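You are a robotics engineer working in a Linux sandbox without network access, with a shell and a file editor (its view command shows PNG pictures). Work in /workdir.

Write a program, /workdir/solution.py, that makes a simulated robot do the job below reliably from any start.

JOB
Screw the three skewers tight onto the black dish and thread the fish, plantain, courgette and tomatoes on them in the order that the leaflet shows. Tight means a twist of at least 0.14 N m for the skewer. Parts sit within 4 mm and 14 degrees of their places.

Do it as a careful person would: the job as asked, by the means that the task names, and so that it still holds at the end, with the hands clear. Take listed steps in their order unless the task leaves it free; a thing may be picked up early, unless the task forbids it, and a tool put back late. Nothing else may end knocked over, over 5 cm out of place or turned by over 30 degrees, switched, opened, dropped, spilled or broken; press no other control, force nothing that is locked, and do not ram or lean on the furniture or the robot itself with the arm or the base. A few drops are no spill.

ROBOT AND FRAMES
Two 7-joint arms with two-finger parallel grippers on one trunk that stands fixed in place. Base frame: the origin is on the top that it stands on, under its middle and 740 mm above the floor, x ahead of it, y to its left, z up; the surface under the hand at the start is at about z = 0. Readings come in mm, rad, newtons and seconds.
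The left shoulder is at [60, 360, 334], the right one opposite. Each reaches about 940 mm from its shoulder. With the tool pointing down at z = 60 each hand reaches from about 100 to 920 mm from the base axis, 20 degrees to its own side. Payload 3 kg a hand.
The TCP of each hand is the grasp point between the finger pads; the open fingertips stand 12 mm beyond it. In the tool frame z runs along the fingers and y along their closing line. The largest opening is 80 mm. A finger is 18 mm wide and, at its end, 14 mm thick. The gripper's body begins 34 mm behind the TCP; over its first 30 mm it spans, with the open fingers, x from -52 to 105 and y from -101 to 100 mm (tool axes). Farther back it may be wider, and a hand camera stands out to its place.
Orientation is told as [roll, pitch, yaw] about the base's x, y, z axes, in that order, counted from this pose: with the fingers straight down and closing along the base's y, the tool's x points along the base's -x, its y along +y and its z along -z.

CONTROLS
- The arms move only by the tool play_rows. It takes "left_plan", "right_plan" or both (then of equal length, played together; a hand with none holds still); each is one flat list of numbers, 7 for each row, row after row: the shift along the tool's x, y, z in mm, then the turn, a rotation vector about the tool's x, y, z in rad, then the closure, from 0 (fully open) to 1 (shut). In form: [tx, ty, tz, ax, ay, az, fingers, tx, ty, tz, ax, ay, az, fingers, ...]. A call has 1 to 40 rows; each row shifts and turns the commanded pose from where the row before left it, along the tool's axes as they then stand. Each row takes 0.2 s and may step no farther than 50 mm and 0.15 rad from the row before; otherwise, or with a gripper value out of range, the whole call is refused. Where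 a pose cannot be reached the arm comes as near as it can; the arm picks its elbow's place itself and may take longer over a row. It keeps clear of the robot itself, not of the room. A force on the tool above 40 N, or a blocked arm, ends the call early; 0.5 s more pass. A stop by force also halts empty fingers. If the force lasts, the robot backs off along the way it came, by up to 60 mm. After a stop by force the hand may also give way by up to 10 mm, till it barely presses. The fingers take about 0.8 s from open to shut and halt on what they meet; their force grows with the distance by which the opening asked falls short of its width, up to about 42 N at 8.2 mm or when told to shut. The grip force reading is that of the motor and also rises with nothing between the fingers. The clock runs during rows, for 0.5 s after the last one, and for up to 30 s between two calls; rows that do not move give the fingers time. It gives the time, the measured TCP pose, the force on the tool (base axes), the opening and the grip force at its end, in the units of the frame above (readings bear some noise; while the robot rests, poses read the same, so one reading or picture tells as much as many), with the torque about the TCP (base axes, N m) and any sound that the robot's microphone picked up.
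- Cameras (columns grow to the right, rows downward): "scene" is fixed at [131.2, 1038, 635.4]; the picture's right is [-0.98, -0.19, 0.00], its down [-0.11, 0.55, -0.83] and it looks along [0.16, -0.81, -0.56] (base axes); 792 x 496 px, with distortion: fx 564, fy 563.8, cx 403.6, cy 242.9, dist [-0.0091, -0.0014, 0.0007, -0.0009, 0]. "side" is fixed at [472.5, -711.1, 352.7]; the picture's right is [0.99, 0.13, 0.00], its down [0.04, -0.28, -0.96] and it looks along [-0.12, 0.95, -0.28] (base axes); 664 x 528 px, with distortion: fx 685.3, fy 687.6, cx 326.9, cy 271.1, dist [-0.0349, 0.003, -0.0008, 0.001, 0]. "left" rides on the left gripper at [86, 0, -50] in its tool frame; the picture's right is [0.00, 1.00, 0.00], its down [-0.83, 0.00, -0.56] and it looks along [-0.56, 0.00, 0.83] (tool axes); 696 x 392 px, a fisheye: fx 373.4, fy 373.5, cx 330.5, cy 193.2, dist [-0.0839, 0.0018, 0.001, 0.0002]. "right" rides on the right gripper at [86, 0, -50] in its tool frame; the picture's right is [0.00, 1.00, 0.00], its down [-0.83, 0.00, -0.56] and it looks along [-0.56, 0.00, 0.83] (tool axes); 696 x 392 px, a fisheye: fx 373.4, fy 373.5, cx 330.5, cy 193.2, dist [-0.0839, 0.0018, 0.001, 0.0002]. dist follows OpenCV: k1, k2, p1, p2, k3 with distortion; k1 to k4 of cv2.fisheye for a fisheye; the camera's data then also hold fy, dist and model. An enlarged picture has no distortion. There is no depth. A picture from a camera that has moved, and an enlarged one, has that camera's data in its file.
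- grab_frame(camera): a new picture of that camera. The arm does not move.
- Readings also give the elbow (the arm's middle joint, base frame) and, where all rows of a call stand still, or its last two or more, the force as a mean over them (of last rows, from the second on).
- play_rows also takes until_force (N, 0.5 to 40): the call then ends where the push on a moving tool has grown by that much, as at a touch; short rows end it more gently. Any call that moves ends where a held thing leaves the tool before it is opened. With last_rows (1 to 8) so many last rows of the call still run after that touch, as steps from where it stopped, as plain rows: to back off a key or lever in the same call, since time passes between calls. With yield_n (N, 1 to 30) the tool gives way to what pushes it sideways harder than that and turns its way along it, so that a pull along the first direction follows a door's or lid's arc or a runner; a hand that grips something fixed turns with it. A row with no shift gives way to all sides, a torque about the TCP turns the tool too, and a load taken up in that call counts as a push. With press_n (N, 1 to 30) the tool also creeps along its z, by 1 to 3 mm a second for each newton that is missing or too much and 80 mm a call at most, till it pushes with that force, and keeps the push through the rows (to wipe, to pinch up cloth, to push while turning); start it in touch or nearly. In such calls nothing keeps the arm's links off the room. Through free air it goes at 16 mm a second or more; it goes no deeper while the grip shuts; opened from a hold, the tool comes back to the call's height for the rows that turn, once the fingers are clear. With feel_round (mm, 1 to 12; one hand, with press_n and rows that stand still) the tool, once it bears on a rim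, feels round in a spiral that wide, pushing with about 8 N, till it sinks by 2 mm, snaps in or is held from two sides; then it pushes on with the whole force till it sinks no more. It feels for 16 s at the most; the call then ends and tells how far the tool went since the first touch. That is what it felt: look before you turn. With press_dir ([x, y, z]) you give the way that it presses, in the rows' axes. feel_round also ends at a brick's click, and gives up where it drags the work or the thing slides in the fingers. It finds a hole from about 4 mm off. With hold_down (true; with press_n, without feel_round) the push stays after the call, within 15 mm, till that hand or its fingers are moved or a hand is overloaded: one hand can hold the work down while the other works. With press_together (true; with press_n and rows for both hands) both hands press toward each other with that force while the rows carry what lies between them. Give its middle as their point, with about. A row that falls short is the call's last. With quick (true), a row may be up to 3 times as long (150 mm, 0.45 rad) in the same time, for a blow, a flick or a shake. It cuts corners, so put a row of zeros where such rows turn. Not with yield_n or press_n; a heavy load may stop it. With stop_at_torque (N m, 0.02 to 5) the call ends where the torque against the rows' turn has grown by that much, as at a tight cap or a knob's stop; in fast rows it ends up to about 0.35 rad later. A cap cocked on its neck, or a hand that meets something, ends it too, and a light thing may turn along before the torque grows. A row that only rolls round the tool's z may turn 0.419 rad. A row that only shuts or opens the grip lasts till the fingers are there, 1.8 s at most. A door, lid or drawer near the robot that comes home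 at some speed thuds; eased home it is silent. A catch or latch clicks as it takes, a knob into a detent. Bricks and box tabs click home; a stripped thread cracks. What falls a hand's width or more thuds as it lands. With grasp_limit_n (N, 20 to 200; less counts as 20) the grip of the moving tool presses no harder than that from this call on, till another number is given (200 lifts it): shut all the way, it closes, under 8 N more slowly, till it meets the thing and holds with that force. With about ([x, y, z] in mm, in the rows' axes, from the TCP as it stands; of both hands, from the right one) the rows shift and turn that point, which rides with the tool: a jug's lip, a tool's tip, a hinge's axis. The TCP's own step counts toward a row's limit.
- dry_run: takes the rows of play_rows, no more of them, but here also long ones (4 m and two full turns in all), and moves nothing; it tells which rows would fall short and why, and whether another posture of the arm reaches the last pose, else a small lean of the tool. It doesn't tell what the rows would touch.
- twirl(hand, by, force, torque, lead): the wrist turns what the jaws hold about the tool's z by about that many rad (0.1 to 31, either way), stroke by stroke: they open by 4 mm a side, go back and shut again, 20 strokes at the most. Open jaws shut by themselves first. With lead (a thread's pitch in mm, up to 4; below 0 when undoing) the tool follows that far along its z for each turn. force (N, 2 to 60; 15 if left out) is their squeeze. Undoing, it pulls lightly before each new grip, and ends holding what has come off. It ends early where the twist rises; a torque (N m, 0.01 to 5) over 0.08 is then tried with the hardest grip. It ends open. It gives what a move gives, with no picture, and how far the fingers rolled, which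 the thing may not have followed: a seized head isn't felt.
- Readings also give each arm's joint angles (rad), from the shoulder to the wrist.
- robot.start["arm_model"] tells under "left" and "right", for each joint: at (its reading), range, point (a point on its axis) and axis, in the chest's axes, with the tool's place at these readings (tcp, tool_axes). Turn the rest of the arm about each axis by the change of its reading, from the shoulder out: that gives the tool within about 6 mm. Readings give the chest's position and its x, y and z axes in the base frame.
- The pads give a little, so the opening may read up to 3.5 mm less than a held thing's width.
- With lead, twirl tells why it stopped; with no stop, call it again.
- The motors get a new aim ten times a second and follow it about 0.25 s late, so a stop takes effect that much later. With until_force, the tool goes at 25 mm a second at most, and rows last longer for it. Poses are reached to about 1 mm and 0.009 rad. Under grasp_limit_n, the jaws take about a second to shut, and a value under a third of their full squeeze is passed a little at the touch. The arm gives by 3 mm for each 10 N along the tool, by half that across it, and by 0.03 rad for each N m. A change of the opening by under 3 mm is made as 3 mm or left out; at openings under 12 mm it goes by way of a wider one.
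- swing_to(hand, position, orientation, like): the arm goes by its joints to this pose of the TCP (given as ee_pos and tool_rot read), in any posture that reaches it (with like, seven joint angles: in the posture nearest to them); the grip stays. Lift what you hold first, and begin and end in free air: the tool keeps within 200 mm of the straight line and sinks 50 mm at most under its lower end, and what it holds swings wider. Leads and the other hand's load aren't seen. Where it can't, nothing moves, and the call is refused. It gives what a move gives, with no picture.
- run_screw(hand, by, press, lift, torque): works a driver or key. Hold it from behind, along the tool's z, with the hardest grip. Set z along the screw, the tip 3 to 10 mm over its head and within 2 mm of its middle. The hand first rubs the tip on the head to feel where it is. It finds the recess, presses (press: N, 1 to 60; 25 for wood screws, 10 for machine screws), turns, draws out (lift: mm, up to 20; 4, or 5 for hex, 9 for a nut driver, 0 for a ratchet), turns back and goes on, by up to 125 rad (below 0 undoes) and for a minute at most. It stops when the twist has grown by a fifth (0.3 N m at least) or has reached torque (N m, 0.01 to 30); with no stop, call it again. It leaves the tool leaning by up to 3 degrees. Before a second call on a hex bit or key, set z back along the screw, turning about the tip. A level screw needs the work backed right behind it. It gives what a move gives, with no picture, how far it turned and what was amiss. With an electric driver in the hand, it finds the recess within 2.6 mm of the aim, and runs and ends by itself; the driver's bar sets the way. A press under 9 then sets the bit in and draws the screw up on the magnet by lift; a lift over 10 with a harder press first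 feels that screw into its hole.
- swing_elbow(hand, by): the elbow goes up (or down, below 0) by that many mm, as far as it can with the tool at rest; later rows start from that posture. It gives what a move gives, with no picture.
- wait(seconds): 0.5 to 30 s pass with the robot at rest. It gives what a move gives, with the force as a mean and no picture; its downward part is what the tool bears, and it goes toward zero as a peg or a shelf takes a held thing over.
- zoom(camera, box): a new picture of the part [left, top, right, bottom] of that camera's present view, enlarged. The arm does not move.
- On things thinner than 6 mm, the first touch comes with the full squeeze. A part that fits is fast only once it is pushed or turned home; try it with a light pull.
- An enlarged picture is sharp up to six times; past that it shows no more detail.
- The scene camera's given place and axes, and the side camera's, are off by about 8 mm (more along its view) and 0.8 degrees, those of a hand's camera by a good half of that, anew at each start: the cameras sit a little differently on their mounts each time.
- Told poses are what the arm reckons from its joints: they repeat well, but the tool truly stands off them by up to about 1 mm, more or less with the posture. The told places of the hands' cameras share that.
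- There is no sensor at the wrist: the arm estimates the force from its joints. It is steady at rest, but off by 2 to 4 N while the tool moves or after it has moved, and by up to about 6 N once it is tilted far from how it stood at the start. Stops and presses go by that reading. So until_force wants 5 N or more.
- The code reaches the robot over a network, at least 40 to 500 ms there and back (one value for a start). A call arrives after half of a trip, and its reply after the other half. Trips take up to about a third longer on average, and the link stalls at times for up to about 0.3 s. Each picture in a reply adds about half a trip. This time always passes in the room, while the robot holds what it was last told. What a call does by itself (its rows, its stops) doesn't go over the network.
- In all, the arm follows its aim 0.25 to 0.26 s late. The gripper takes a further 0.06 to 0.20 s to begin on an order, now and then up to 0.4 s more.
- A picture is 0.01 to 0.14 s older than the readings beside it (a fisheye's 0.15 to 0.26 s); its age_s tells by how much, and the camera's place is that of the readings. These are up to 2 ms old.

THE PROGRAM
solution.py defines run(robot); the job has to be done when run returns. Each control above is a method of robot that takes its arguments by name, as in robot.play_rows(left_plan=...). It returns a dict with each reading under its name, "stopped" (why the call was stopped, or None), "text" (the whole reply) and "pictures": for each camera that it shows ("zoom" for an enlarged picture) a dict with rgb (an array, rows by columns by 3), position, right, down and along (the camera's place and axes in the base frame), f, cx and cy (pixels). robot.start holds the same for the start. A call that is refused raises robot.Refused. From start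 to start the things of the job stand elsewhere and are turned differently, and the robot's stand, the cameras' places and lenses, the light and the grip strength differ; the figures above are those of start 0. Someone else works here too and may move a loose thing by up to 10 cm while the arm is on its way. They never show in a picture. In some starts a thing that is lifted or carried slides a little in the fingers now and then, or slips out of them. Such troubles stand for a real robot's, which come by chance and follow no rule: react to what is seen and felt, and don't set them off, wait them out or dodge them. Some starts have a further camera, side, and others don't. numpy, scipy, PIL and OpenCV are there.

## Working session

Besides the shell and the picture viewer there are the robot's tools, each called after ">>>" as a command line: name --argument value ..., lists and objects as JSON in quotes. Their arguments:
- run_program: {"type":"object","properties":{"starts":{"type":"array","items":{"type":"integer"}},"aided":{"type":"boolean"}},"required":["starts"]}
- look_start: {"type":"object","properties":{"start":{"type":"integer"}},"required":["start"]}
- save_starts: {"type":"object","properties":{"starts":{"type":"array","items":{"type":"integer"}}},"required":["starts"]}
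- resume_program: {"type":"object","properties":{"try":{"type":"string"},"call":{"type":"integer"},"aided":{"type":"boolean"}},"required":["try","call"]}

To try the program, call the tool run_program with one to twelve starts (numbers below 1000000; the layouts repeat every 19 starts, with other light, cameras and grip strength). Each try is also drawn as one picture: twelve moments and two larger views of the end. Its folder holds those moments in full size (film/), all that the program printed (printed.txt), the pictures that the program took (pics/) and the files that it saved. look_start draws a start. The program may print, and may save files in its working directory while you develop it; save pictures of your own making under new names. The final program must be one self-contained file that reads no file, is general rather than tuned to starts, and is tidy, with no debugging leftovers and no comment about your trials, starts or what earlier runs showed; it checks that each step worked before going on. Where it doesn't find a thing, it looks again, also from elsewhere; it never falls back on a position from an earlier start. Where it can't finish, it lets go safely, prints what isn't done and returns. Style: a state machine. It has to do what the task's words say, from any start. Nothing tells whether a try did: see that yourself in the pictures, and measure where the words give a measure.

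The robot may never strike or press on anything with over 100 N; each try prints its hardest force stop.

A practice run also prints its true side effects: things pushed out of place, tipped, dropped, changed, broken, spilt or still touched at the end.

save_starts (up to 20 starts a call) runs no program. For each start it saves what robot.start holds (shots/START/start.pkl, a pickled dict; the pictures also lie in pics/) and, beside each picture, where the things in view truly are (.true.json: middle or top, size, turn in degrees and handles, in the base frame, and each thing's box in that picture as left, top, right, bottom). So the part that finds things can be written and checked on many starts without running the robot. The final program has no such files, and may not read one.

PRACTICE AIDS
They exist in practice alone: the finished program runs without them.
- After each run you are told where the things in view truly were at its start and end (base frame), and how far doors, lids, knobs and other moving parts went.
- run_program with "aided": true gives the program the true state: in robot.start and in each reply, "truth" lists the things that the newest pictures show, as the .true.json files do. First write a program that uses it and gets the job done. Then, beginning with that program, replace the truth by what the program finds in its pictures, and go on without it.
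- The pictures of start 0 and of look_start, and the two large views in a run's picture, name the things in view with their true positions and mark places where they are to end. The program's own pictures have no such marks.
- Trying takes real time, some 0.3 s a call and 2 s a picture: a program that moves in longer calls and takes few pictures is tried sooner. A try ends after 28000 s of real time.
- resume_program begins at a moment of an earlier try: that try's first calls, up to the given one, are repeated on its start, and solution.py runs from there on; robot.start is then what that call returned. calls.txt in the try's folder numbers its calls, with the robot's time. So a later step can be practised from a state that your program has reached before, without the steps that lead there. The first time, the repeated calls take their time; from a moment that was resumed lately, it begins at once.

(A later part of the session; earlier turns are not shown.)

```bash
cd /workdir; cat src/g_plan.py
```

```text
from f_scene import *

CRUISE = 235.0
CRUISE_GAP = 15.0
STROKE = 3 * np.pi / TEETH  # a tooth and a half: a nut that follows the fingers looks most unlike before
LEANS = np.radians([0, 15, 30, 45, 55, -15, -30, -45, -60, -75, 65, 75, 87])
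LYING_LEANS = np.radians([45, 60, 75, 87, 110, 130, -50, -70, -87, -110, -130])
YAWS = np.arange(24) * np.pi / 12
SWING_GAP = 20.0
HAND_BALLS = np.r_[
    balls([(0, y, 4) for y in (-40, 40)], 16),
    balls([(0, y, -43) for y in (-9, 9)], 41),
    balls([(0, y, -57) for y in np.linspace(-75, 75, 5)], 26),
    balls((68, 0, -71), 27),
    balls([(0, 0, z) for z in np.linspace(-130, -210, 4)], 44),
]


def robot_bounds(parked):
    """The room round the trunk and a parked arm that the robot keeps the other arm out of, as balls."""
    _, _, points, axes = parked.joints.forward(parked.joints.posture(*parked.parking[0]))
    shoulder = points[0]
    return np.r_[
        balls([(60, side * 360, 101) for side in (1, -1)], 114),
        column(-28, 0, 150, 52),
        balls([(-25, 0, z) for z in range(180, 800, 30)], 18),
        balls(np.linspace(shoulder - 154 * UP, shoulder, 5), 68),
        balls(np.linspace(shoulder, points[2], 10), 80),
        balls(np.linspace(shoulder - 79 * axes[1], shoulder + 79 * axes[1], 5), 80),
    ]


def apart(some, others):
    """The least distance between two sets of balls."""
    return (distance.cdist(some[:, :3], others[:, :3]) - some[:, 3:] - others[:, 3]).min()


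def hand_balls(p, R):
    return np.c_[HAND_BALLS[:, :3] @ R.T + p, HAND_BALLS[:, 3]]


def body_gap(arm, posture):
    """How far the hand, the wrist and the forearm keep from those bounds, and the hand from its own shoulder."""
    p, R, points, _ = arm.joints.forward(posture)
    hand = hand_balls(p, R)
    links = np.r_[balls(np.linspace(points[6], points[5], 3), 45), balls(np.linspace(points[5], points[3], 8), 76)]
    shoulder = balls(np.linspace(points[0] - 154 * UP, points[0] - 14 * UP, 5), 83)
    return min(apart(np.r_[hand, links], arm.bounds), apart(hand, shoulder))


def clearance(obstacles, p, R, boxes):
    """How far the boxes of a hand at this pose keep from the obstacles, up to 25 mm."""
    local = (obstacles[:, :3] - p) @ R
    slack = obstacles[:, 3:] + 25
    near = ((local > boxes[:, 0].min(axis=0) - slack) & (local < boxes[:, 1].max(axis=0) + slack)).all(axis=1)
    outside = np.maximum(np.maximum(boxes[:, 0] - local[near, None], local[near, None] - boxes[:, 1]), 0)
    return (np.linalg.norm(outside, axis=2) - obstacles[near, 3:]).min(initial=25)


def gap(obstacles, p, R, boxes):
    """The clearance with the table and the wall counted in; the table's height is known best."""
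    placed = corners(boxes).reshape(-1, 3) @ R.T + p
    return min(clearance(obstacles, p, R, boxes), 2 * placed[:, 2].min(), WALL + 25 - placed[:, 0].max())


def arm_gap(arm, obstacles, posture):
    """How far the forearm and the wrist keep from the wall and the obstacles."""
    _, _, points, axes = arm.joints.forward(posture)
    elbow, wrist = points[3], points[5]
    housing = wrist - 78 * arm.outward * axes[5]  # the forearm holds the wrist from one side
    links = np.r_[balls(np.linspace(elbow, wrist, 4)[1:], 75), balls(np.linspace(elbow, housing, 6)[2:], 62)]
    others = obstacles[len(ROBOT_COLUMNS) :]
    return min(apart(links, others) if len(others) else 200, WALL + 25 - (links[:, 0] + links[:, 3]).max())


def around(obstacles, point, radius):
    """The robot's columns and the other obstacles near a point of the table."""
    near = np.linalg.norm(obstacles[:, :2] - point[:2], axis=1) < radius
    near[: len(ROBOT_COLUMNS)] = True
    return obstacles[near]


def cruise(held):
    """The height at which a hand, with what it holds, passes over the skewers."""
    return CRUISE + 95 * (held is not None and held.kind is SKEWER)


class Descent:
    """A hand's way down: from the top straight down to where it is ready, and on to its end."""

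    def __init__(self, arm, p, R, opening, back=45 * UP, held=None, drawback=0.0, stroke=0.0, margin=2.5):
        self.arm, self.p, self.R, self.opening = arm, p, R, opening
        self.held, self.drawback, self.margin = held, drawback, margin
        self.turned = turn("z", -stroke) @ R
        self.ready = p + back
        self.top = np.r_[self.ready[:2], cruise(held)]

    def possible(self, obstacles):
        """Whether the whole way is within reach and free."""
        joints, boxes = self.arm.joints, hand_boxes(self.opening)
        posture = joints.posture(self.top, self.R)
        if posture is None or body_gap(self.arm, posture) < SWING_GAP + 3:
            return False
        for p, R in [(p, self.R) for p in (*np.linspace(self.top, self.ready, 3), self.p)] + [(self.p, self.turned)]:
            posture = joints.solve(p, R, posture)
            if posture is None or arm_gap(self.arm, obstacles, posture) < 5 or body_gap(self.arm, posture) < -6:
                return False
        way = np.r_[np.linspace(self.p, self.ready, 6), np.linspace(self.ready, self.top, 12)[1:]]
        gaps = [gap(obstacles, p, self.R, boxes) for p in way]
        return min(*gaps, gap(obstacles, self.p, self.turned, boxes)) >= self.margin and gaps[-1] > CRUISE_GAP

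    def cost(self, obstacles):
        """Low for an upright hand with room round it, a relaxed wrist and a middling reach."""
        boxes = hand_boxes(self.opening)
        from_robot = apart(hand_balls(self.p, self.R), self.arm.bounds)
        room = gap(obstacles, self.p, self.R, boxes) if from_robot > -6 else 0
        if room < self.margin:
            return np.inf
        lowest = self.p[2] + (corners(boxes) @ self.R[2]).min()
        beside = clearance(obstacles[obstacles[:, 2] + obstacles[:, 3] > lowest], self.p, self.R, boxes)
        out = self.p - 210 * self.R[:, 2] - self.arm.joints.shoulder
        twist = np.arccos(np.clip(-unit(out[:2]) @ unit(self.R[:2, 0] + 1e-6), -1, 1))
        lean = np.arccos(np.clip(-self.R[2, 2], -1, 1))
        cramped = 0.2 * max(0, 12 - beside) + 0.1 * max(0, 5 - room, 15 - from_robot) + max(0, 1 - from_robot)
        return cramped + 1.5 * lean + 0.1 * twist + abs(np.linalg.norm(out) - 450) / 400 + self.drawback


def usable(descents, obstacles):
    """Those of the descents that are possible, the best first."""
    descents = list(descents)
    if descents:
        obstacles = around(obstacles, descents[0].p, 400)
        nearby = around(obstacles, descents[0].p, 230)
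        costs = [descent.cost(nearby) for descent in descents]
        yield from (descents[i] for i in np.argsort(costs) if costs[i] < np.inf and descents[i].possible(obstacles))


def free(arm, obstacles, posture, boxes):
    p, R = arm.joints.forward(posture)[:2]
    clear_of_robot = body_gap(arm, posture) >= min(SWING_GAP, body_gap(arm, arm.read("joint angles")) - 1)
    return clear_of_robot and gap(obstacles, p, R, boxes) > CRUISE_GAP - 3 and arm_gap(arm, obstacles, posture) > 0


def routes(arm, obstacles, goal, boxes):
    """The postures on each free way to the goal: straight there, or drawn in so as not to sweep wide."""
    start = arm.read("joint angles")
    drawn_in = [np.r_[a, DRAWN_IN, b] for a, b in np.linspace(start, goal, 3)[:, [0, 6]]]
    for stops in ([goal], [drawn_in[1], goal], [drawn_in[0], goal], [drawn_in[2], goal], [*drawn_in[::2], goal]):
        way = np.vstack([np.linspace(a, b, 9)[1:] for a, b in zip([start, *stops], stops)])[::-1]
        if all(free(arm, obstacles, q, boxes) for q in way):
            yield stops


def viewpoint(target, R, shift=0.0):
    """The TCP's place from which the camera looks at the target, or by the shift beside it."""
    sight = R @ CAMERA_SIGHT
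    p = target - R @ CAMERA + shift * R[:, 1]
    return p + sight * (CRUISE - p[2]) / sight[2]


def look_poses(arm, obstacles, target, earlier, wish=None):
    """Poses for a look at the target, from the best down; each differs from the earlier sights."""
    here, options = arm.aim, []
    for yaw, lean in itertools.product(YAWS[::2], np.radians([34, 17, 0, 50, 62])):
        R = hand_axes(yaw, lean)
        p, sight = viewpoint(target, R), R @ CAMERA_SIGHT
        novelty = min([np.arccos(min(1, sight @ other)) for other in earlier], default=1)
        offsets = obstacles[:, :3] - target
        in_line = (offsets @ -sight > 40) & (np.linalg.norm(np.cross(offsets, sight), axis=1) < obstacles[:, 3] + 22)
        cost = np.linalg.norm(p - here[0]) / 400 + np.linalg.norm(rotvec(here[1].T @ R)) / 3
        cost += 2 * in_line.any() + 5 * max(0, 0.55 - novelty) + (0 if earlier else 8 * (1 + sight[2]))
        cost += 0 if wish is None else 4 * (sight @ wish)
        options.append((cost, p, R))
    for _, p, R in sorted(options, key=lambda option: option[0]):
        yield p, R


def taking(arm, thing, axes, p, R, **options):
    """The descent that takes a thing, and the thing as the tool's frame will have it."""
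    held = Thing(thing.kind, (thing.centre - p) @ R, R.T @ axes)
    descent = Descent(arm, p, R, held.opening(), held=held, **options)
    descent.drawback += 2 * sum(abs(line @ R[:, 1]) > 0.98 for line in thing.missed)
    return descent


def grasps(arm, thing):
    """Ways to take a skewer by its rod, or a piece of food across its hole or else by its ends."""
    kind = thing.kind
    if kind is SKEWER and thing.lies():
        for spin, lean in itertools.product(YAWS, LYING_LEANS):
            R = thing.axes @ hand_axes(spin, lean)
            for far, lift in itertools.product((16, 26, 36, 48, 60, 80), (3, 5.5, 8)) if R[2, 2] < -0.6 else []:
                p = thing.centre + far * thing.axes[:, 2] - lift * R[:, 2]
                yield taking(arm, thing, thing.axes, p, R, back=-45 * R[:, 2], drawback=lift / 5 + abs(far - 36) / 60)
        return
    if kind is SKEWER:
        p = thing.centre + GRIP_HEIGHT * thing.axes[:, 2]
        for spin, lean in itertools.product(YAWS, LEANS[:5]):
            yield taking(arm, thing, thing.axes, p, thing.axes @ hand_axes(spin, lean), back=45 * thing.axes[:, 2])
        return
    hands = [(hand_axes(spin, lean), kind is FISH and i % 6 > 0) for i, spin in enumerate(YAWS) for lean in LEANS]
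    hands += [(turn("x", np.pi / 2) @ hand_axes(0, lean), True) for lean in YAWS]
    for axes, (hand, awkward) in itertools.product((thing.axes, thing.axes @ turn("y", np.pi)), hands):
        R = axes @ hand
        if axes[2, 2] > -0.5 and R[2, 2] < -0.55 and R[2, 0] > -0.3 and abs(R[2, 1]) < 0.62:
            up = unit(UP - R[2, 1] * R[:, 1])
            best, highest = (0, 8) if kind is TOMATO else (6, (kind.body @ axes.T @ up).max() + 3)
            for lift in np.arange(best / 2, highest, 2 if kind is TOMATO else 3):
                drawback = lift / 30 + max(0, lift - best - 3) / 4 + awkward
                yield taking(arm, thing, axes, thing.centre + lift * up, R, back=-45 * R[:, 2], drawback=drawback)


def fingertip_grasps(arm, thing):
    """Ways to take a piece of food with the fingers' very ends, where there is no room for more."""
    kind = thing.kind
    axes = thing.axes if thing.axes[2, 2] > -0.5 else thing.axes @ turn("y", np.pi)
    level = axes if axes[2, 2] > 0.9 else turn("z", np.arctan2(*axes[1::-1, 2]))
    places = [(0, 0, 6), (-5, 0, 6), (0, 0, 9.5), (-5, 0, 9.5), (-9, 0, 9.5)][: {SKEWER: 0, TOMATO: 4}.get(kind)]
    for spin, lean, roll in itertools.product(YAWS, np.radians([0, 20, 40, 45, 48, 51, 55]), np.radians([0, 10, -10])):
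        R = level @ hand_axes(spin, lean, roll)
        for place in places:
            drawback = np.linalg.norm(place) / 10 + 4 * abs(roll) + 2 * (kind is FISH) * abs(np.sin(2 * spin))
            yield taking(arm, thing, axes, thing.centre - R @ place, R, back=-45 * R[:, 2], drawback=drawback, margin=1)


def carrying(arm, held, centre, axes, **options):
    """The descent that brings what the hand holds to this pose."""
    R = axes @ held.axes.T
    return Descent(arm, centre - R @ held.centre, R, held.opening(), held=held, **options)


def deliveries(arm, held, dish, post):
    """The descents that bring what the hand holds onto a stud or a skewer, turned as the leaflet shows."""
    kind = held.kind
    square = abs(held.axes[1, 2]) < 0.1 and (kind is not FISH or abs(held.axes[1]).max() > 0.99)
    secure = kind is not TOMATO or held.centre[2] < 7
    if not (square and secure and -0.3 < np.arctan2(held.axes[0, 2], -held.axes[2, 2]) < 1.05):
        return []
    spins = {FISH: [0], PLANTAIN: np.arange(5) * 0.4 * np.pi}.get(kind, YAWS)
    poses = [dish.axes @ turn("z", spin) for spin in spins]
    if kind is SKEWER:
        return [carrying(arm, held, dish.stud(post.index, NUT_TOP), axes, back=22 * UP) for axes in poses]
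    depth = 29 - held.centre @ held.axes[:, 2]
    back = (depth + kind.height / 2 + 12) * UP
    return [carrying(arm, held, dish.stud(post.index, TIP - depth), axes, back=back) for axes in poses]


def free_spots(scene, obstacles):
    """Places on the bare table with room for a hand, the roomiest and most central first, off hemmed-in things."""
    taken = ~scene.bare
    for i, j in np.round((obstacles[:, :2] - FLOOR[0, 0]) / CELL).astype(int):
        if 0 <= i < taken.shape[0] and 0 <= j < taken.shape[1]:
            taken[i, j] = True
    room = ndimage.distance_transform_edt(~taken) * CELL
    worth = np.minimum(room, 70) - np.linalg.norm((FLOOR - [380, 0]) * [1.5, 1], axis=2) / 12
    worth[room < 36] = -np.inf
    hemmed_in = [thing.centre for thing in scene.loose if thing.failures >= 3]
    for point in hemmed_in + [scene.dish.stud(post.index, 0) for post in scene.posts]:
        worth -= 50 * (np.linalg.norm(FLOOR - point[:2], axis=2) < 150)
    spots = []
    while len(spots) < 8 and np.isfinite(worth.max()):
        spots.append(FLOOR[np.unravel_index(worth.argmax(), worth.shape)])
        worth[np.linalg.norm(FLOOR - spots[-1], axis=2) < 90] = -np.inf
    return spots


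def upright(held):
    """The poses in which a held thing stands, or will fall upright, each with its drawback."""
    tilts = {SKEWER: [0], TOMATO: [0, 0.2, -0.2]}.get(held.kind, [0, 0.25, -0.25, 0.5, -0.5])
    return [(held.axes.T @ turn("y", t) @ held.axes, 3 * abs(t)) for t in tilts if abs(held.axes[1, 2]) < 0.2]


def set_downs(arm, held, spot, poses):
    """The descents that put the held thing on a spot, in one of these poses but turned any way round."""
    for yaw, (pose, drawback), spare in itertools.product(YAWS[::2], poses, (0.5, 3.5)):
        axes = turn("z", yaw) @ pose
        centre = np.r_[spot, Thing(held.kind, 0 * UP, axes).depth() + spare]
        yield carrying(arm, held, centre, axes, drawback=drawback + spare)


def rod_grasps(arm, dish, post):
    """Ways to take a skewer on its stud with the hand upright, so that the wrist can spin it."""
    return [Descent(arm, dish.stud(post.index, NUT_TOP + GRIP_HEIGHT + 3), hand_axes(yaw), 40) for yaw in YAWS]


def nut_grasps(arm, dish, post):
    """Ways to grip a nut and turn it, with the hand leaning so that the rod passes beside the camera."""
    for yaw, roll in itertools.product(dish.numbers[2] + YAWS, np.radians([7, -7])):
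        R = hand_axes(yaw, np.radians(40), roll)
        yield Descent(arm, dish.stud(post.index, NUT_TOP + 0.5), R, 40, 25 * UP, stroke=STROKE)


def top_piece_grasps(arm, dish, post):
    """Ways to grip the piece that was threaded last and turn it straight, at once or a part of the way."""
    kind, centre = post.recipe[post.threaded], dish.stud(post.index, post.level(post.threaded + 1) - 6)
    hands = np.radians([(40, 8), (40, -8), (50, 0), (60, 0), (75, 0)])
    strokes = {np.clip(post.askew, -most, most) for most in (0.8, 0.25)}
    for spin, (lean, roll), stroke, short in itertools.product(np.arange(48) * np.pi / 24, hands, strokes, (0, 7)):
        R = hand_axes(dish.numbers[2] + spin, lean, roll)
        held = Thing(kind, short * UP, R.T @ turn("z", post.askew) @ dish.axes)
        on_corners = (kind is FISH) * abs(np.sin(2 * (spin - post.askew)))
        drawback = 3 * abs(post.askew - stroke) + 3 * abs(roll) + 2 * on_corners + short / 10
        back = 25 * UP if roll else -45 * R[:, 2]
        yield Descent(arm, centre - short * R[:, 2], R, held.breadth() + 9, back, held, drawback, stroke, margin=1)
```

```bash
cd /workdir; sed -n 1,350p src/h_job.py
```

```text
from g_plan import *

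# The leaflet's three skewers, from the one farthest from the dish's tab, each from the bottom up.
RECIPES = (
    (PLANTAIN, FISH, COURGETTE, TOMATO),
    (COURGETTE, TOMATO, PLANTAIN, FISH),
    (FISH, COURGETTE, TOMATO, PLANTAIN),
)
MOST_TROUBLES = 14
NUT_GRIP = 32  # N; from 12 N on, the fingers slip round the nut only at a twist above 0.14 N m
THREAD_ANGLE = 19.6  # a little more than the thread's three turns
MOST_ASKEW = np.radians(9)
SURVEY_POSES = ((480, 403, 42), (480, 420, 12), (160, 420, 12), (160, 403, 42))  # y, x, lean
CALIBRATION_POSES = (  # yaw from the arm's own direction, lean, sideways shift
    (0, 34, 130),
    (0, 34, -130),
    (0, 5, 0),
    (90, 15, 0),
    (150, 5, 0),
    (-90, 15, 0),
    (-150, 5, 0),
    (60, 45, 0),
    (-60, 45, 0),
    (0, 55, 0),
    (0, 45, 70),
)


class Job:
    """The state machine. Each state does one step, checks it and gives the next state."""

    def __init__(self, robot):
        self.robot = robot
        self.arms = [Arm(robot, "left"), Arm(robot, "right")]
        for arm, other in (self.arms, self.arms[::-1]):
            arm.bounds = robot_bounds(other)
        self.scene = Scene(RECIPES)
        self.post = self.thing = self.held = self.grasp = self.descent = None
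        self.lifted = False
        self.surveys = self.troubles = self.misses = 0

    def run(self, state):
        while state:
            try:
                state = state()
            except (Trouble, self.robot.Refused, np.linalg.LinAlgError, cv2.error) as trouble:
                print(f"{state.__name__}: {trouble}")
                self.troubles += 1
                state = self.recover if self.troubles < MOST_TROUBLES + 6 else self.report

    # Getting about

    def use(self, arm):
        """Makes this the working arm, with the other one out of its way."""
        for other in self.arms:
            if other is not arm:
                self.park(other)
        self.arm = arm

    def park(self, arm):
        if not arm.parked:
            self.arm = arm
            if not any(self.go(*pose) for pose in arm.parking):
                raise Trouble(f"the {arm.side} arm has no way aside")
            arm.parked = True

    def go(self, p, R):
        """Brings the working hand to a pose in free air; False where there is no way."""
        arm, boxes = self.arm, hand_boxes(80)
        goal = arm.joints.posture(p, R)
        if goal is None:
            return False
        if self.held:
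            load = self.held.balls()[:, :3]
            boxes = np.r_[boxes, [[load.min(axis=0) - 5, load.max(axis=0) + 5]]]
        arm.rise(cruise(self.held))
        for stops in routes(arm, self.scene.obstacles(self.held and self.thing), goal, boxes):
            if all(arm.swing(*arm.joints.forward(q)[:2], q) for q in stops[:-1]):
                return arm.swing(p, R, goal)
        return False

    def begin(self, descents):
        """Brings a hand to the top of the first of these descents that it can get to."""
        tried = []
        for descent in (descent for descent in descents if tried.count(descent.arm) < 8):
            arm = descent.arm
            self.use(arm)
            if not self.held:
                arm.open(descent.opening)
            if self.go(descent.top, descent.R) and arm.can_pass([descent.ready, descent.p]):
                self.descent = descent
                return True
            tried.append(arm)
        return False

    def with_either_arm(self, descents, without):
        """The usable descents of the working arm, and then those of the other."""
        for arm in sorted(self.arms, key=lambda arm: arm is not self.arm):
            yield from usable(descents(arm), self.scene.obstacles(without))

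    def lower(self, below=0.0, step=4, force=8):
        """Goes to the end of the descent, or so far below; gives by how much something stopped the hand."""
        descent = self.descent
        end = descent.p - below * UP
        stopped = self.arm.feel(end, descent.R, step, until_force=force)
        return np.linalg.norm(self.arm.pose()[0] - end) if stopped else 0.0

    def withdraw(self):
        """Goes back up the way that the hand came down."""
        arm, descent = self.arm, self.descent
        if descent and arm.aim[0][2] < descent.ready[2] - 2:
            way = unit(descent.ready - descent.p)
            arm.move(arm.aim[0] + way * (descent.ready[2] - arm.aim[0][2]) / way[2], arm.aim[1], 12)
        self.descent = None
        arm.rise(cruise(self.held))

    def release(self, opening):
        self.arm.open(opening)
        self.held = None
        self.withdraw()

    def holds(self, held):
        """Whether the fingers have such a thing; a soft one may lie between them with next to no force."""
        arm, breadth = self.arm, held.breadth()
        if held.kind in SOFT and arm.read("gripper_force") < 0.8 and arm.read("opening") < breadth + 3.3:
            view, (p, R) = arm.picture(), arm.pose()
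            return view.masks[held.kind.seed][view.circle(p + R @ held.centre, 17)].mean() > 0.08
        return arm.read("gripper_force") > 0.7 and 0.7 * breadth - 1 < arm.read("opening") < breadth + 7

    def held_pose(self):
        p, R = self.arm.pose()
        return p + R @ self.held.centre, R @ self.held.axes

    def look(self, target, earlier, wish=None):
        """A wide view of the target, along another sight than the earlier ones."""
        for p, R in look_poses(self.arm, around(self.scene.obstacles(), target, 250), target, earlier, wish):
            if self.go(p, R):
                earlier.append(R @ CAMERA_SIGHT)
                return self.arm.picture()
        raise Trouble("there is no place to look from")

    def check_dish(self, view):
        """Measures the dish anew; False where it is not as it was, and had to be looked for."""
        scene, swell = self.scene, self.arm.swell
        hiding = [post.balls(scene.dish) for post in scene.posts]
        if self.held:
            hiding.append(Thing(self.held.kind, *self.held_pose()).balls())
        dish, quality = scene.dish.refitted([view.without(hiding)], swell, 10)
        if quality > 0.4 and np.linalg.norm(dish.stud(0, 0) - scene.dish.stud(0, 0)) < 8:
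            scene.dish = dish
            return True
        self.withdraw()
        self.troubles += 0.5
        sights, views = [], []
        for _ in range(4):
            views.append(self.look(dish.stud(1, 15), sights))
            dish, quality = (scene.find_dish(views, swell) or dish).refitted(views, swell, 10)
            if quality > 0.5 and len(views) > 1:
                scene.dish = dish
                return False
        raise Trouble("the dish is not to be seen")

    # States: getting to know the table

    def start(self):
        for arm in self.arms:
            p, R = arm.aim
            arm.feel(np.r_[p[:2], max(p[2], 400)], R, 35)
        return self.survey

    def survey(self):
        """Maps the table and lists the things on it, from somewhere else each time."""
        if self.troubles >= MOST_TROUBLES:
            return self.finish
        scene, views = self.scene, {}
        aside = (0, 1, -1)[self.surveys % 3]
        self.surveys += 1
        self.thing = None
        for arm in sorted(self.arms, key=lambda arm: arm is not self.arm):
            self.use(arm)
            arm.open(80)
            poses = [([x, arm.outward * y + 90 * aside, 430.0], np.radians(lean)) for y, x, lean in SURVEY_POSES]
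            views[arm] = [arm.picture() for p, lean in poses if self.go(np.array(p), hand_axes(0.3 * aside, lean))]
        every = [view for some in views.values() for view in some]
        scene.map_table(every)
        dish = scene.find_dish(every)
        if dish is None:
            raise Trouble("the dish is not to be seen")
        scene.dish = dish
        for arm in sorted(self.arms, key=lambda arm: arm is not self.arm):
            if not arm.mount.any():
                self.calibrate(arm, views[arm])
        scene.map_table(every)
        scene.find_things(every)
        return self.choose

    def calibrate(self, arm, surveyed):
        """Measures how a hand's camera sits on its mount, from the dish's outline in many views."""
        self.use(arm)
        dish, views = self.scene.dish, []
        target = dish.stud(1, 15)
        ahead = np.arctan2(*(target - arm.joints.shoulder)[1::-1])
        for yaw, lean, shift in CALIBRATION_POSES:
            R = hand_axes(ahead + np.radians(yaw), np.radians(lean))
            if len(views) < 6 and self.go(viewpoint(target, R, shift), R):
                views.append(arm.picture())
        near = [view for view in surveyed if np.linalg.norm((view.eye - target)[:2]) < 330]
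        outlines = dish.outlines(views + near, 28)

        def misfit(x):
            for outline in outlines:
                outline.view.place(x[3:9])
            return np.concatenate([Dish(*x[:3]).misfit(outline, x[9]) for outline in outlines])

        if len(outlines) < 4:
            raise Trouble("too few views show the dish")
        spread = [10, 10, 0.1, 3, 3, 3, 0.005, 0.005, 0.005, 0.3]
        either_way = [np.r_[dish.numbers + [0, 0, half_turn], np.zeros(6), -0.6] for half_turn in (0, np.pi)]
        x = max((fit(misfit, start, spread) for start in either_way), key=lambda x: agreement(misfit(x)))
        if agreement(misfit(x)) < 0.55:
            raise Trouble("the views of the dish do not agree")
        self.scene.dish, arm.mount, arm.swell = Dish(*x[:3]), x[3:9], x[9]
        for view in surveyed:
            view.place(arm.mount)

    def choose(self):
        """Picks the next step: first the skewers, then the food layer by layer."""
        posts = self.scene.posts
        layer = min(post.threaded for post in posts)
        self.thing, self.lifted, self.misses = None, False, 0
        self.post = self.next_post()
        if layer == len(RECIPES[0]) or self.troubles >= MOST_TROUBLES:
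            return self.finish
        if not any(post.has_skewer for post in posts):
            for thing in filter(self.cornered, self.scene.loose):
                self.use(self.arms[int(thing.centre[1] < 0)])
                return self.move_aside(thing)
        if self.post is None:
            wanted = [(post, post.recipe[layer]) for post in posts if post.threaded == layer]
        elif self.post.has_skewer:
            return self.tighten if self.post.screwed else self.screw
        else:
            wanted = [(self.post, SKEWER)]
        things = [(post, thing) for post, kind in wanted for thing in self.scene.loose if thing.kind is kind]
        if not things:
            raise Trouble(f"no {wanted[0][1].name} is to be seen")
        arm, self.post, self.thing = min(((arm, *pair) for arm in self.arms for pair in things), key=self.effort)
        self.use(arm)
        return self.locate

    def cornered(self, thing):
        """Whether the finished skewers would bar the way to a piece that has not been tried yet."""
        scene = self.scene
        studs = [scene.dish.stud(post.index, 0) for post in scene.posts]
        if thing.kind is SKEWER or thing.failures or distance.cdist(studs, [thing.centre]).min() > 230:
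            return False
        obstacles = np.vstack([scene.furniture, scene.dish.balls(), *(column(*stud[:2], 145, 21) for stud in studs)])
        piece = Thing(thing.kind, [*thing.centre[:2], scene.ground(thing.centre) + thing.kind.height / 2], np.eye(3))
        return not any(any(usable(grasps(arm, piece), obstacles)) for arm in self.arms)

    def move_aside(self, thing):
        self.post, self.thing = None, thing
        thing.failures += 0.5
        return self.locate

    def next_post(self):
        """The post to work on, in an order that leaves a way to every nut; if it can be, the middle one first."""
        posts = [post for post in self.scene.posts if not post.tight]
        posts.sort(key=lambda post: (not post.has_skewer, post.index != 1))
        if len(posts) > 1 and not posts[0].has_skewer:
            for order in itertools.permutations(posts):
                if all(self.nut_in_reach(post, order[:i]) for i, post in enumerate(order)):
                    return order[0]
        return posts[0] if posts else None

    def nut_in_reach(self, post, standing):
        dish = self.scene.dish
        skewers = [Thing(SKEWER, dish.stud(other.index, NUT_TOP)).balls() for other in standing]
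        obstacles = np.vstack([self.scene.obstacles(post), *skewers])
        return any(any(usable(nut_grasps(arm, dish, post), obstacles)) for arm in self.arms)

    def effort(self, option):
        arm, post, thing = option
        places = np.array([thing.centre, self.scene.dish.stud(post.index, 0)])
        reach = np.linalg.norm((places - arm.joints.shoulder)[:, :2], axis=1)
        strain = np.maximum(350 - reach, 0) / 150 + np.maximum(reach - 620, 0) / 60
        in_the_way = np.linalg.norm(thing.centre - self.scene.dish.stud(1, 0)) < 140
        return strain.sum() + 0.5 * (arm is not self.arm) + thing.failures - 2 * in_the_way

    # States: fetching a thing

    def locate(self):
        if self.troubles >= MOST_TROUBLES:
            return self.finish
        self.measure(self.thing)
        return self.pick

    def measure(self, thing):
        """Finds a loose thing's pose by looking at it from two or more sides."""
        glimpses, sights, wish = [], [], None
        self.arm.open(80)
        for _ in range(6):
            wide, before = self.look(thing.centre, sights, wish), thing.centre
            place = self.scene.follow(wide).get(thing, thing.centre)
            if thing.centre is not before:
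                glimpses = []
            glimpse = self.scene.glimpse(self.arm.enlarged(wide, place, 45), thing, place, 12)
            glimpses += [glimpse] * int(glimpse.found)
            if len(sights) > len(glimpses) + 2:
                break
            if len(glimpses) < 2:
                continue
            centre, axes, quality = self.scene.resting_pose(glimpses)
            if quality < 0.55:
                glimpses = glimpses[-1:]
                continue
            turned = skin_sides([g.view for g in glimpses], centre, axes) if thing.kind is FISH else [axes]
            thing.centre, thing.axes = centre, turned[0]
            if len(turned) == 1 or len(glimpses) > 3:
                return
            wish = unit(sum(-axes[:, 1] * [1, 1, 0] for axes in turned[:2]) + 0.01 * turned[0][:, 1] * [-1, -1, 0])
        self.scene.unconfirmed.append(thing)
        raise Trouble(f"the {thing.kind.name} is not where it was")

    def to_post(self, arm, held):
        """The usable descents that bring a held thing onto its post; one that is only moved aside has no post."""
        descents = deliveries(arm, held, self.scene.dish, self.post) if self.post else []
        return usable(descents, self.scene.obstacles(self.post, self.thing))

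    def to_stand(self, arm, held):
        """Those that stand it upright on the bare table, where it can be taken anew."""
        return self.to_table(arm, held, upright(held))

    def to_table(self, arm, held, poses=None):
        """Those that put it on the bare table, as it lay unless poses are given."""
        obstacles = self.scene.obstacles(self.thing)
        for spot in free_spots(self.scene, obstacles):
            yield from usable(set_downs(arm, held, spot, [(self.thing.axes, 0)] if poses is None else poses), obstacles)

    def good_grasps(self):
        """The usable grasps from which the thing can be brought to its post, then those that lead to a new grip."""
        obstacles, verdicts = self.scene.obstacles(self.thing), {}
        arms = sorted(self.arms, key=lambda arm: arm is not self.arm)
        onward = (self.to_post, self.to_stand, self.to_table)
        for manner, goals in ((grasps, onward), (fingertip_grasps, onward[1:])):
            passes = {arm: list(itertools.tee(usable(manner(arm, self.thing), obstacles), 3)) for arm in arms}
            for ways, arm in itertools.product(goals, arms):
                for grasp in passes[arm].pop():
                    held = grasp.held
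```

```bash
cd /workdir; sed -n 351,700p src/h_job.py
```

```text
                    shape = held.axes if held.kind is FISH else held.axes[:, 2]
                    key = ways, arm, tuple(shape.round(1).ravel()), held.centre.round(-1).sum()
                    if key not in verdicts:
                        verdicts[key] = any(ways(arm, held))
                    if verdicts[key]:
                        yield grasp

    def pick(self):
        """Takes the thing, after a last look from close by."""
        thing = self.thing
        if not self.begin(self.good_grasps()):
            return self.make_room
        arm, grasp = self.arm, self.descent
        arm.move(grasp.ready, grasp.R)
        centre, quality = thing.centre, 1.0
        if thing.kind is not SKEWER or thing.axes[2, 2] > 0.999:
            glimpse = self.scene.glimpse(arm.picture(), thing, thing.centre, 9)
            centre, _, quality = adjusted([glimpse], thing.centre, thing.axes, 3 * np.eye(3)[:2])
        if quality < 0.4 or np.linalg.norm(centre - thing.centre) > 4:
            self.withdraw()
            thing.failures += 0.5
            self.troubles += 0.25
            return self.locate
        shift = (centre - thing.centre) / 2
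        thing.centre, grasp.p = thing.centre + shift, grasp.p + shift
        if self.lower(step=5) > 3:
            return self.miss
        arm.grip(grasp.held)
        if not self.holds(grasp.held):
            return self.miss
        if thing.kind is SKEWER and not thing.lies() and self.scene.boards[0].covers(thing.centre):
            self.scene.pegs.append(balls([*thing.centre[:2], PEG_TOP - 4], 4))
        self.grasp, self.held, self.lifted = grasp, grasp.held, True
        self.held.centre += (grasp.p - arm.pose()[0]) @ grasp.R * [1, 0, 1]
        self.withdraw()
        return self.carry

    def miss(self):
        """Backs off from a grasp that failed, so as to try another."""
        print(f"pick: the fingers did not get the {self.thing.kind.name}")
        self.thing.missed.append(self.descent.R[:, 1])
        self.thing.failures += 0.5
        self.troubles += 0.5
        self.release(self.descent.opening)
        return self.locate

    def make_room(self):
        """Where the hand has no way to a thing or a post: measures the things round it, then moves one aside."""
        goal = self.thing or self.post
        near = self.scene.neighbours(goal.balls() if self.thing else goal.balls(self.scene.dish))
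        unmeasured = [thing for thing in near if thing.axes is None]
        for thing in unmeasured:
            self.measure(thing)
        if unmeasured:
            return self.pick if self.thing else self.choose
        print(f"make_room: there is no way to the {self.thing.kind.name if self.thing else 'skewer'}")
        goal.failures += 3
        self.troubles += 0.5
        if not near or goal.failures < 6:
            return self.choose
        return self.move_aside(min(near, key=lambda thing: thing.failures))

    def carry(self):
        """Brings the held thing over its post, or sets it down where this grip will not do."""
        self.check_hold()
        return self.align if self.begin(self.to_post(self.arm, self.held)) else self.set_down

    def check_hold(self):
        if not self.holds(self.held):
            raise Trouble(f"the {self.held.kind.name} has slipped out of the fingers")

    def slide(self):
        """How far the held piece shows to have slid in the fingers, across the camera's sight."""
        wide, (centre, axes), R = self.arm.picture(), self.held_pose(), self.arm.pose()[1]
        across = unit(np.cross(centre - wide.eye, R[:, 1]))
        found = adjusted([Glimpse(wide, self.held.kind, centre, 14)], centre, axes, [4 * across, R[:, 1]])[0]
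        return (found - centre) @ across

    def find_nut(self, wide):
        """Measures where the held skewer's nut hangs; its rod may have slid down or turned in the fingers."""
        (centre, axes), (p, R), held = self.held_pose(), self.arm.pose(), self.held
        glimpse = Glimpse(self.arm.enlarged(wide, centre, 45), SKEWER, centre, 18)
        aside = [4 * np.cross(R[:, 1], axes[:, 2]), R[:, 1]]
        found, _, quality = adjusted([glimpse], centre, axes, [*aside, 4 * axes[:, 2]])
        if (centre - found) @ axes[:, 2] < 3:
            found, _, quality = adjusted([glimpse], centre, axes, aside)
        if quality > 0.6:
            found = (found - p) @ R
            angle = np.arctan2(*found[::2]) - np.arctan2(*held.centre[::2])
            held.centre, held.axes = found, turn("y", angle * (abs(angle) > 0.045)) @ held.axes

    def align(self):
        """Measures the dish and the held thing, and brings the two into line."""
        arm = self.arm
        for _ in range(4):
            wide = arm.picture()
            self.check_hold()
            if not self.check_dish(wide):
                return self.carry
            self.scene.follow(wide, self.thing)
            if self.held.kind is SKEWER:
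                self.find_nut(wide)
            p, R = arm.aim
            options = deliveries(arm, self.held, self.scene.dish, self.post)
            descent = max(options, key=lambda option: np.trace(option.R @ R.T), default=None)
            if descent is None or not descent.possible(self.scene.obstacles(self.post, self.thing)):
                self.withdraw()
                self.troubles += 0.5
                return self.carry
            self.descent = descent
            if np.linalg.norm((descent.ready - p)[:2]) > 15:
                arm.rise(descent.top[2])
                arm.move(descent.top, descent.R)
            arm.move(descent.ready, descent.R, 25)
            if np.linalg.norm(descent.ready - p) < 5:
                return self.seat if self.held.kind is SKEWER else self.thread
        raise Trouble(f"the {self.held.kind.name} does not come into line")

    def set_down(self):
        """Puts the held thing on the table or, failing that, back where it was taken."""
        self.withdraw()
        self.check_hold()
        if not any(self.begin(ways(self.arm, self.held)) for ways in (self.to_stand, self.to_table)):
            self.thing.missed.append(self.grasp.R[:, 1])
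            self.thing.failures += 1
            if not self.begin([self.grasp]):
                raise Trouble(f"there is no room for the {self.held.kind.name}")
        descent = self.descent
        self.arm.move(descent.ready, descent.R)
        self.lower(below=8 if self.held.kind is SKEWER else 2, step=2, force=6)
        if "blocked" in (self.arm.reading["stopped"] or ""):
            self.scene.bare &= np.linalg.norm(FLOOR - descent.p[:2], axis=2) > 60
            raise Trouble("the arm is blocked short of the table")
        self.thing.centre, self.thing.axes = self.held_pose()[0], None
        self.troubles += 0.25
        self.release(descent.opening + 10)
        return self.choose

    # States: fitting a thing

    def seat(self):
        """Sets the skewer's nut over the stud."""
        arm, highest = self.arm, NUT_TOP + 8
        self.lower(below=1, step=2, force=6)
        if self.held_pose()[0][2] > highest:
            felt = arm.feel(*arm.aim, press_n=6, feel_round=4, press_dir=(-UP @ arm.aim[1]).tolist())
            highest += 6 * ("held from two sides" in (felt or ""))
        self.check_hold()
        if self.held_pose()[0][2] > highest:
            raise Trouble("the nut does not go over the stud")
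        self.scene.put_on(self.post, self.thing)
        self.held = self.thing = None
        if arm.aim[1][2, 2] > -0.998:
            self.release(40)
        return self.screw

    def screw(self):
        """Spins the skewer down its thread till it stops."""
        if not self.descent:
            if not self.reach_post(rod_grasps):
                return self.make_room
            if not 2.5 < self.arm.shut(200) < 12:
                raise Trouble("the fingers did not get the skewer")
        left, stopped = THREAD_ANGLE, None
        while left > 1 and not stopped:
            rolled, stopped = self.arm.twirl(left)
            left -= max(rolled, 3)
        if stopped and not ("too hard" in stopped or "twist" in stopped):
            raise Trouble(stopped)
        self.post.screwed = True
        self.release(26)
        return self.tighten

    def reach_post(self, ways):
        """Brings open fingers round the post's skewer or its top piece; False where there is no way."""
        scene, post = self.scene, self.post
        if not self.begin(self.with_either_arm(lambda arm: ways(arm, scene.dish, post), self.thing or post)):
            return False
        arm, descent, before = self.arm, self.descent, scene.dish.stud(post.index, 0)
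        if not self.check_dish(arm.picture()):
            return self.reach_post(ways)
        shift = scene.dish.stud(post.index, 0) - before
        descent.p = descent.p + shift
        arm.move(descent.top + shift, descent.R)
        if self.lower(step=6) > 3:
            raise Trouble("something stopped the hand short of the skewer")
        return True

    def tighten(self):
        """Turns the nut, stroke by stroke, till its teeth show that it stands while the firm grip slips round it."""
        if not self.reach_post(nut_grasps):
            return self.make_room
        arm, post, teeth = self.arm, self.post, []
        (p, R), nut = arm.aim, self.scene.dish.stud(post.index, NUT_TOP)
        for stroke in range(7):
            if not 18 < arm.shut(NUT_GRIP) < 31 or arm.read("gripper_force") < 12:
                raise Trouble("the fingers did not get the nut")
            arm.move(p, self.descent.turned, 20)
            arm.open(34)
            arm.move(p, R)
            if stroke:
                teeth.append(knurl(arm.enlarged(arm.picture(), nut, 22), nut))
            post.tight = len(teeth) > 1 and np.cos(teeth[-1] - teeth[-2]).mean() > 0.4
            if post.tight:
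                break
        self.withdraw()
        post.screwed = post.tight
        self.troubles += 2 * (not post.tight)
        return self.choose

    def mouth(self):
        """The place of the lower end of the held piece's hole."""
        centre, axes = self.held_pose()
        return centre - self.held.kind.height / 2 * axes[:, 2]

    def thread(self):
        """Lowers the piece over the skewer's tip, feeling round for its hole if need be, and lets it slide down."""
        arm, kind, R = self.arm, self.held.kind, self.descent.R
        above = self.scene.dish.stud(self.post.index, TIP + 8)
        aside = [3.5 * turn("z", np.radians(way)) @ np.cross(UP, R[:, 1]) for way in (0, 180, 60, 240, 120, 300)]
        before = self.slide() if kind is TOMATO else 0.0
        for offset in [0 * UP, *aside]:
            for _ in range(3):
                shift = above + offset - self.mouth()
                if np.linalg.norm(shift) > 0.7:
                    arm.nudge(shift)
            start = arm.aim[0]
            stopped = arm.feel(start - 19 * UP, R, 1.2, until_force=6)
            if self.mouth()[2] < TIP - 4:
                break
            arm.rise(start[2])
        else:
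            print(f"thread: the {kind.name} does not go over the tip")
            return self.set_down
        self.check_hold()
        if kind is TOMATO and abs(self.slide() - before) > 2.5:
            print("thread: the tip has pushed the tomato aside")
            return self.set_down
        if not stopped:
            arm.feel(np.r_[start[:2], self.descent.p[2]], R, 3, until_force=6)
        self.release(self.descent.opening)
        return self.inspect

    def inspect(self):
        """Looks whether the thing has come to rest where it belongs."""
        post, kind, dish = self.post, self.thing.kind, self.scene.dish
        height = NUT_TOP + 3 if kind is SKEWER else post.level(post.threaded) + kind.height / 2
        place, sights = dish.stud(post.index, height), []
        wide = self.arm.picture()
        for looks in range(3):
            if looks or not wide.sample(wide.open, place + ring(16, 0)).all():
                wide = self.look(place, sights)
            close = self.arm.enlarged(wide, place, 45)
            post.askew = askew(close, kind, place, dish.axes) if kind.corners else 0.0
            glimpse = self.scene.glimpse(close, self.thing, place, 14)
            centre, _, quality = adjusted([glimpse], place, turn("z", post.askew) @ dish.axes, np.diag([1, 1, 8]))
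            if quality > (0.5 if kind is SKEWER else 0.3) and np.linalg.norm(centre - place) < 8:
                if kind is FISH:
                    post.askew += self.find_skin(close, np.r_[centre[:2], height])
                if abs(post.askew) > MOST_ASKEW and self.misses < 6:
                    return self.straighten
                post.crooked += [kind.name] * int(abs(post.askew) > np.radians(14))
                self.scene.put_on(post, self.thing)
                return self.choose
        print(f"inspect: the {kind.name} is not on its post")
        self.troubles += 0.25
        return self.survey

    def find_skin(self, view, centre):
        """The angle from the side on which the threaded fish should have its skin to the side that has it."""
        views, sights = [view], [unit(centre - view.eye)]
        for angle in np.radians([0, 90, -90, 180]):
            axes = turn("z", self.post.askew + angle) @ self.scene.dish.axes
            showing = sum(skin_showing(view, centre, axes) for view in views)
            for _ in range(2):
                if -0.1 < showing < 0.03:
                    views.append(self.arm.enlarged(self.look(centre, sights, -axes[:, 1]), centre, 45))
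                    showing += skin_showing(views[-1], centre, axes)
            if showing > -0.05:
                return angle
        return 0.0

    def straighten(self):
        """Turns a piece on its skewer till it faces as the leaflet shows."""
        self.misses += 1
        if self.reach_post(top_piece_grasps):
            arm, (p, R), axis = self.arm, self.arm.aim, self.scene.dish.stud(self.post.index, 0)
            arm.grip(self.descent.held)
            arm.move(axis + self.descent.turned @ R.T @ (p - axis), self.descent.turned, 12)
            arm.open(self.descent.opening)
            arm.move(p, R)
            self.withdraw()
        return self.inspect

    # States: mishaps and the end

    def recover(self):
        """Backs off, and goes on with what the hand still holds or else takes stock."""
        arm = self.arm
        arm.call("wait", seconds=0.5)
        if self.thing:
            self.thing.failures += 1
        if self.held and self.holds(self.held):
            self.withdraw()
            self.misses += 1
            return self.carry if self.misses % 3 and self.troubles < MOST_TROUBLES else self.set_down
        self.release(max(arm.read("opening") + 8 * (self.held is not None or arm.read("gripper_force") > 1), 30))
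        lifted, self.lifted = self.lifted, False
        return self.inspect if lifted and self.thing and self.post else self.survey

    def finish(self):
        for arm in sorted(self.arms, key=lambda arm: arm is not self.arm):
            self.park(arm)
        return self.report

    def report(self):
        for post in self.scene.posts:
            missing = [kind.name for kind in post.recipe[post.threaded :]]
            if not post.tight:
                print(f"Not done: skewer {post.index + 1} is not screwed tight.")
            if missing:
                print(f"Not done: skewer {post.index + 1} lacks {', '.join(missing)}.")
            for name in post.crooked:
                print(f"Not done: the {name} on skewer {post.index + 1} is not turned as the leaflet shows.")


def run(robot):
    job = Job(robot)
    job.run(job.start)
```

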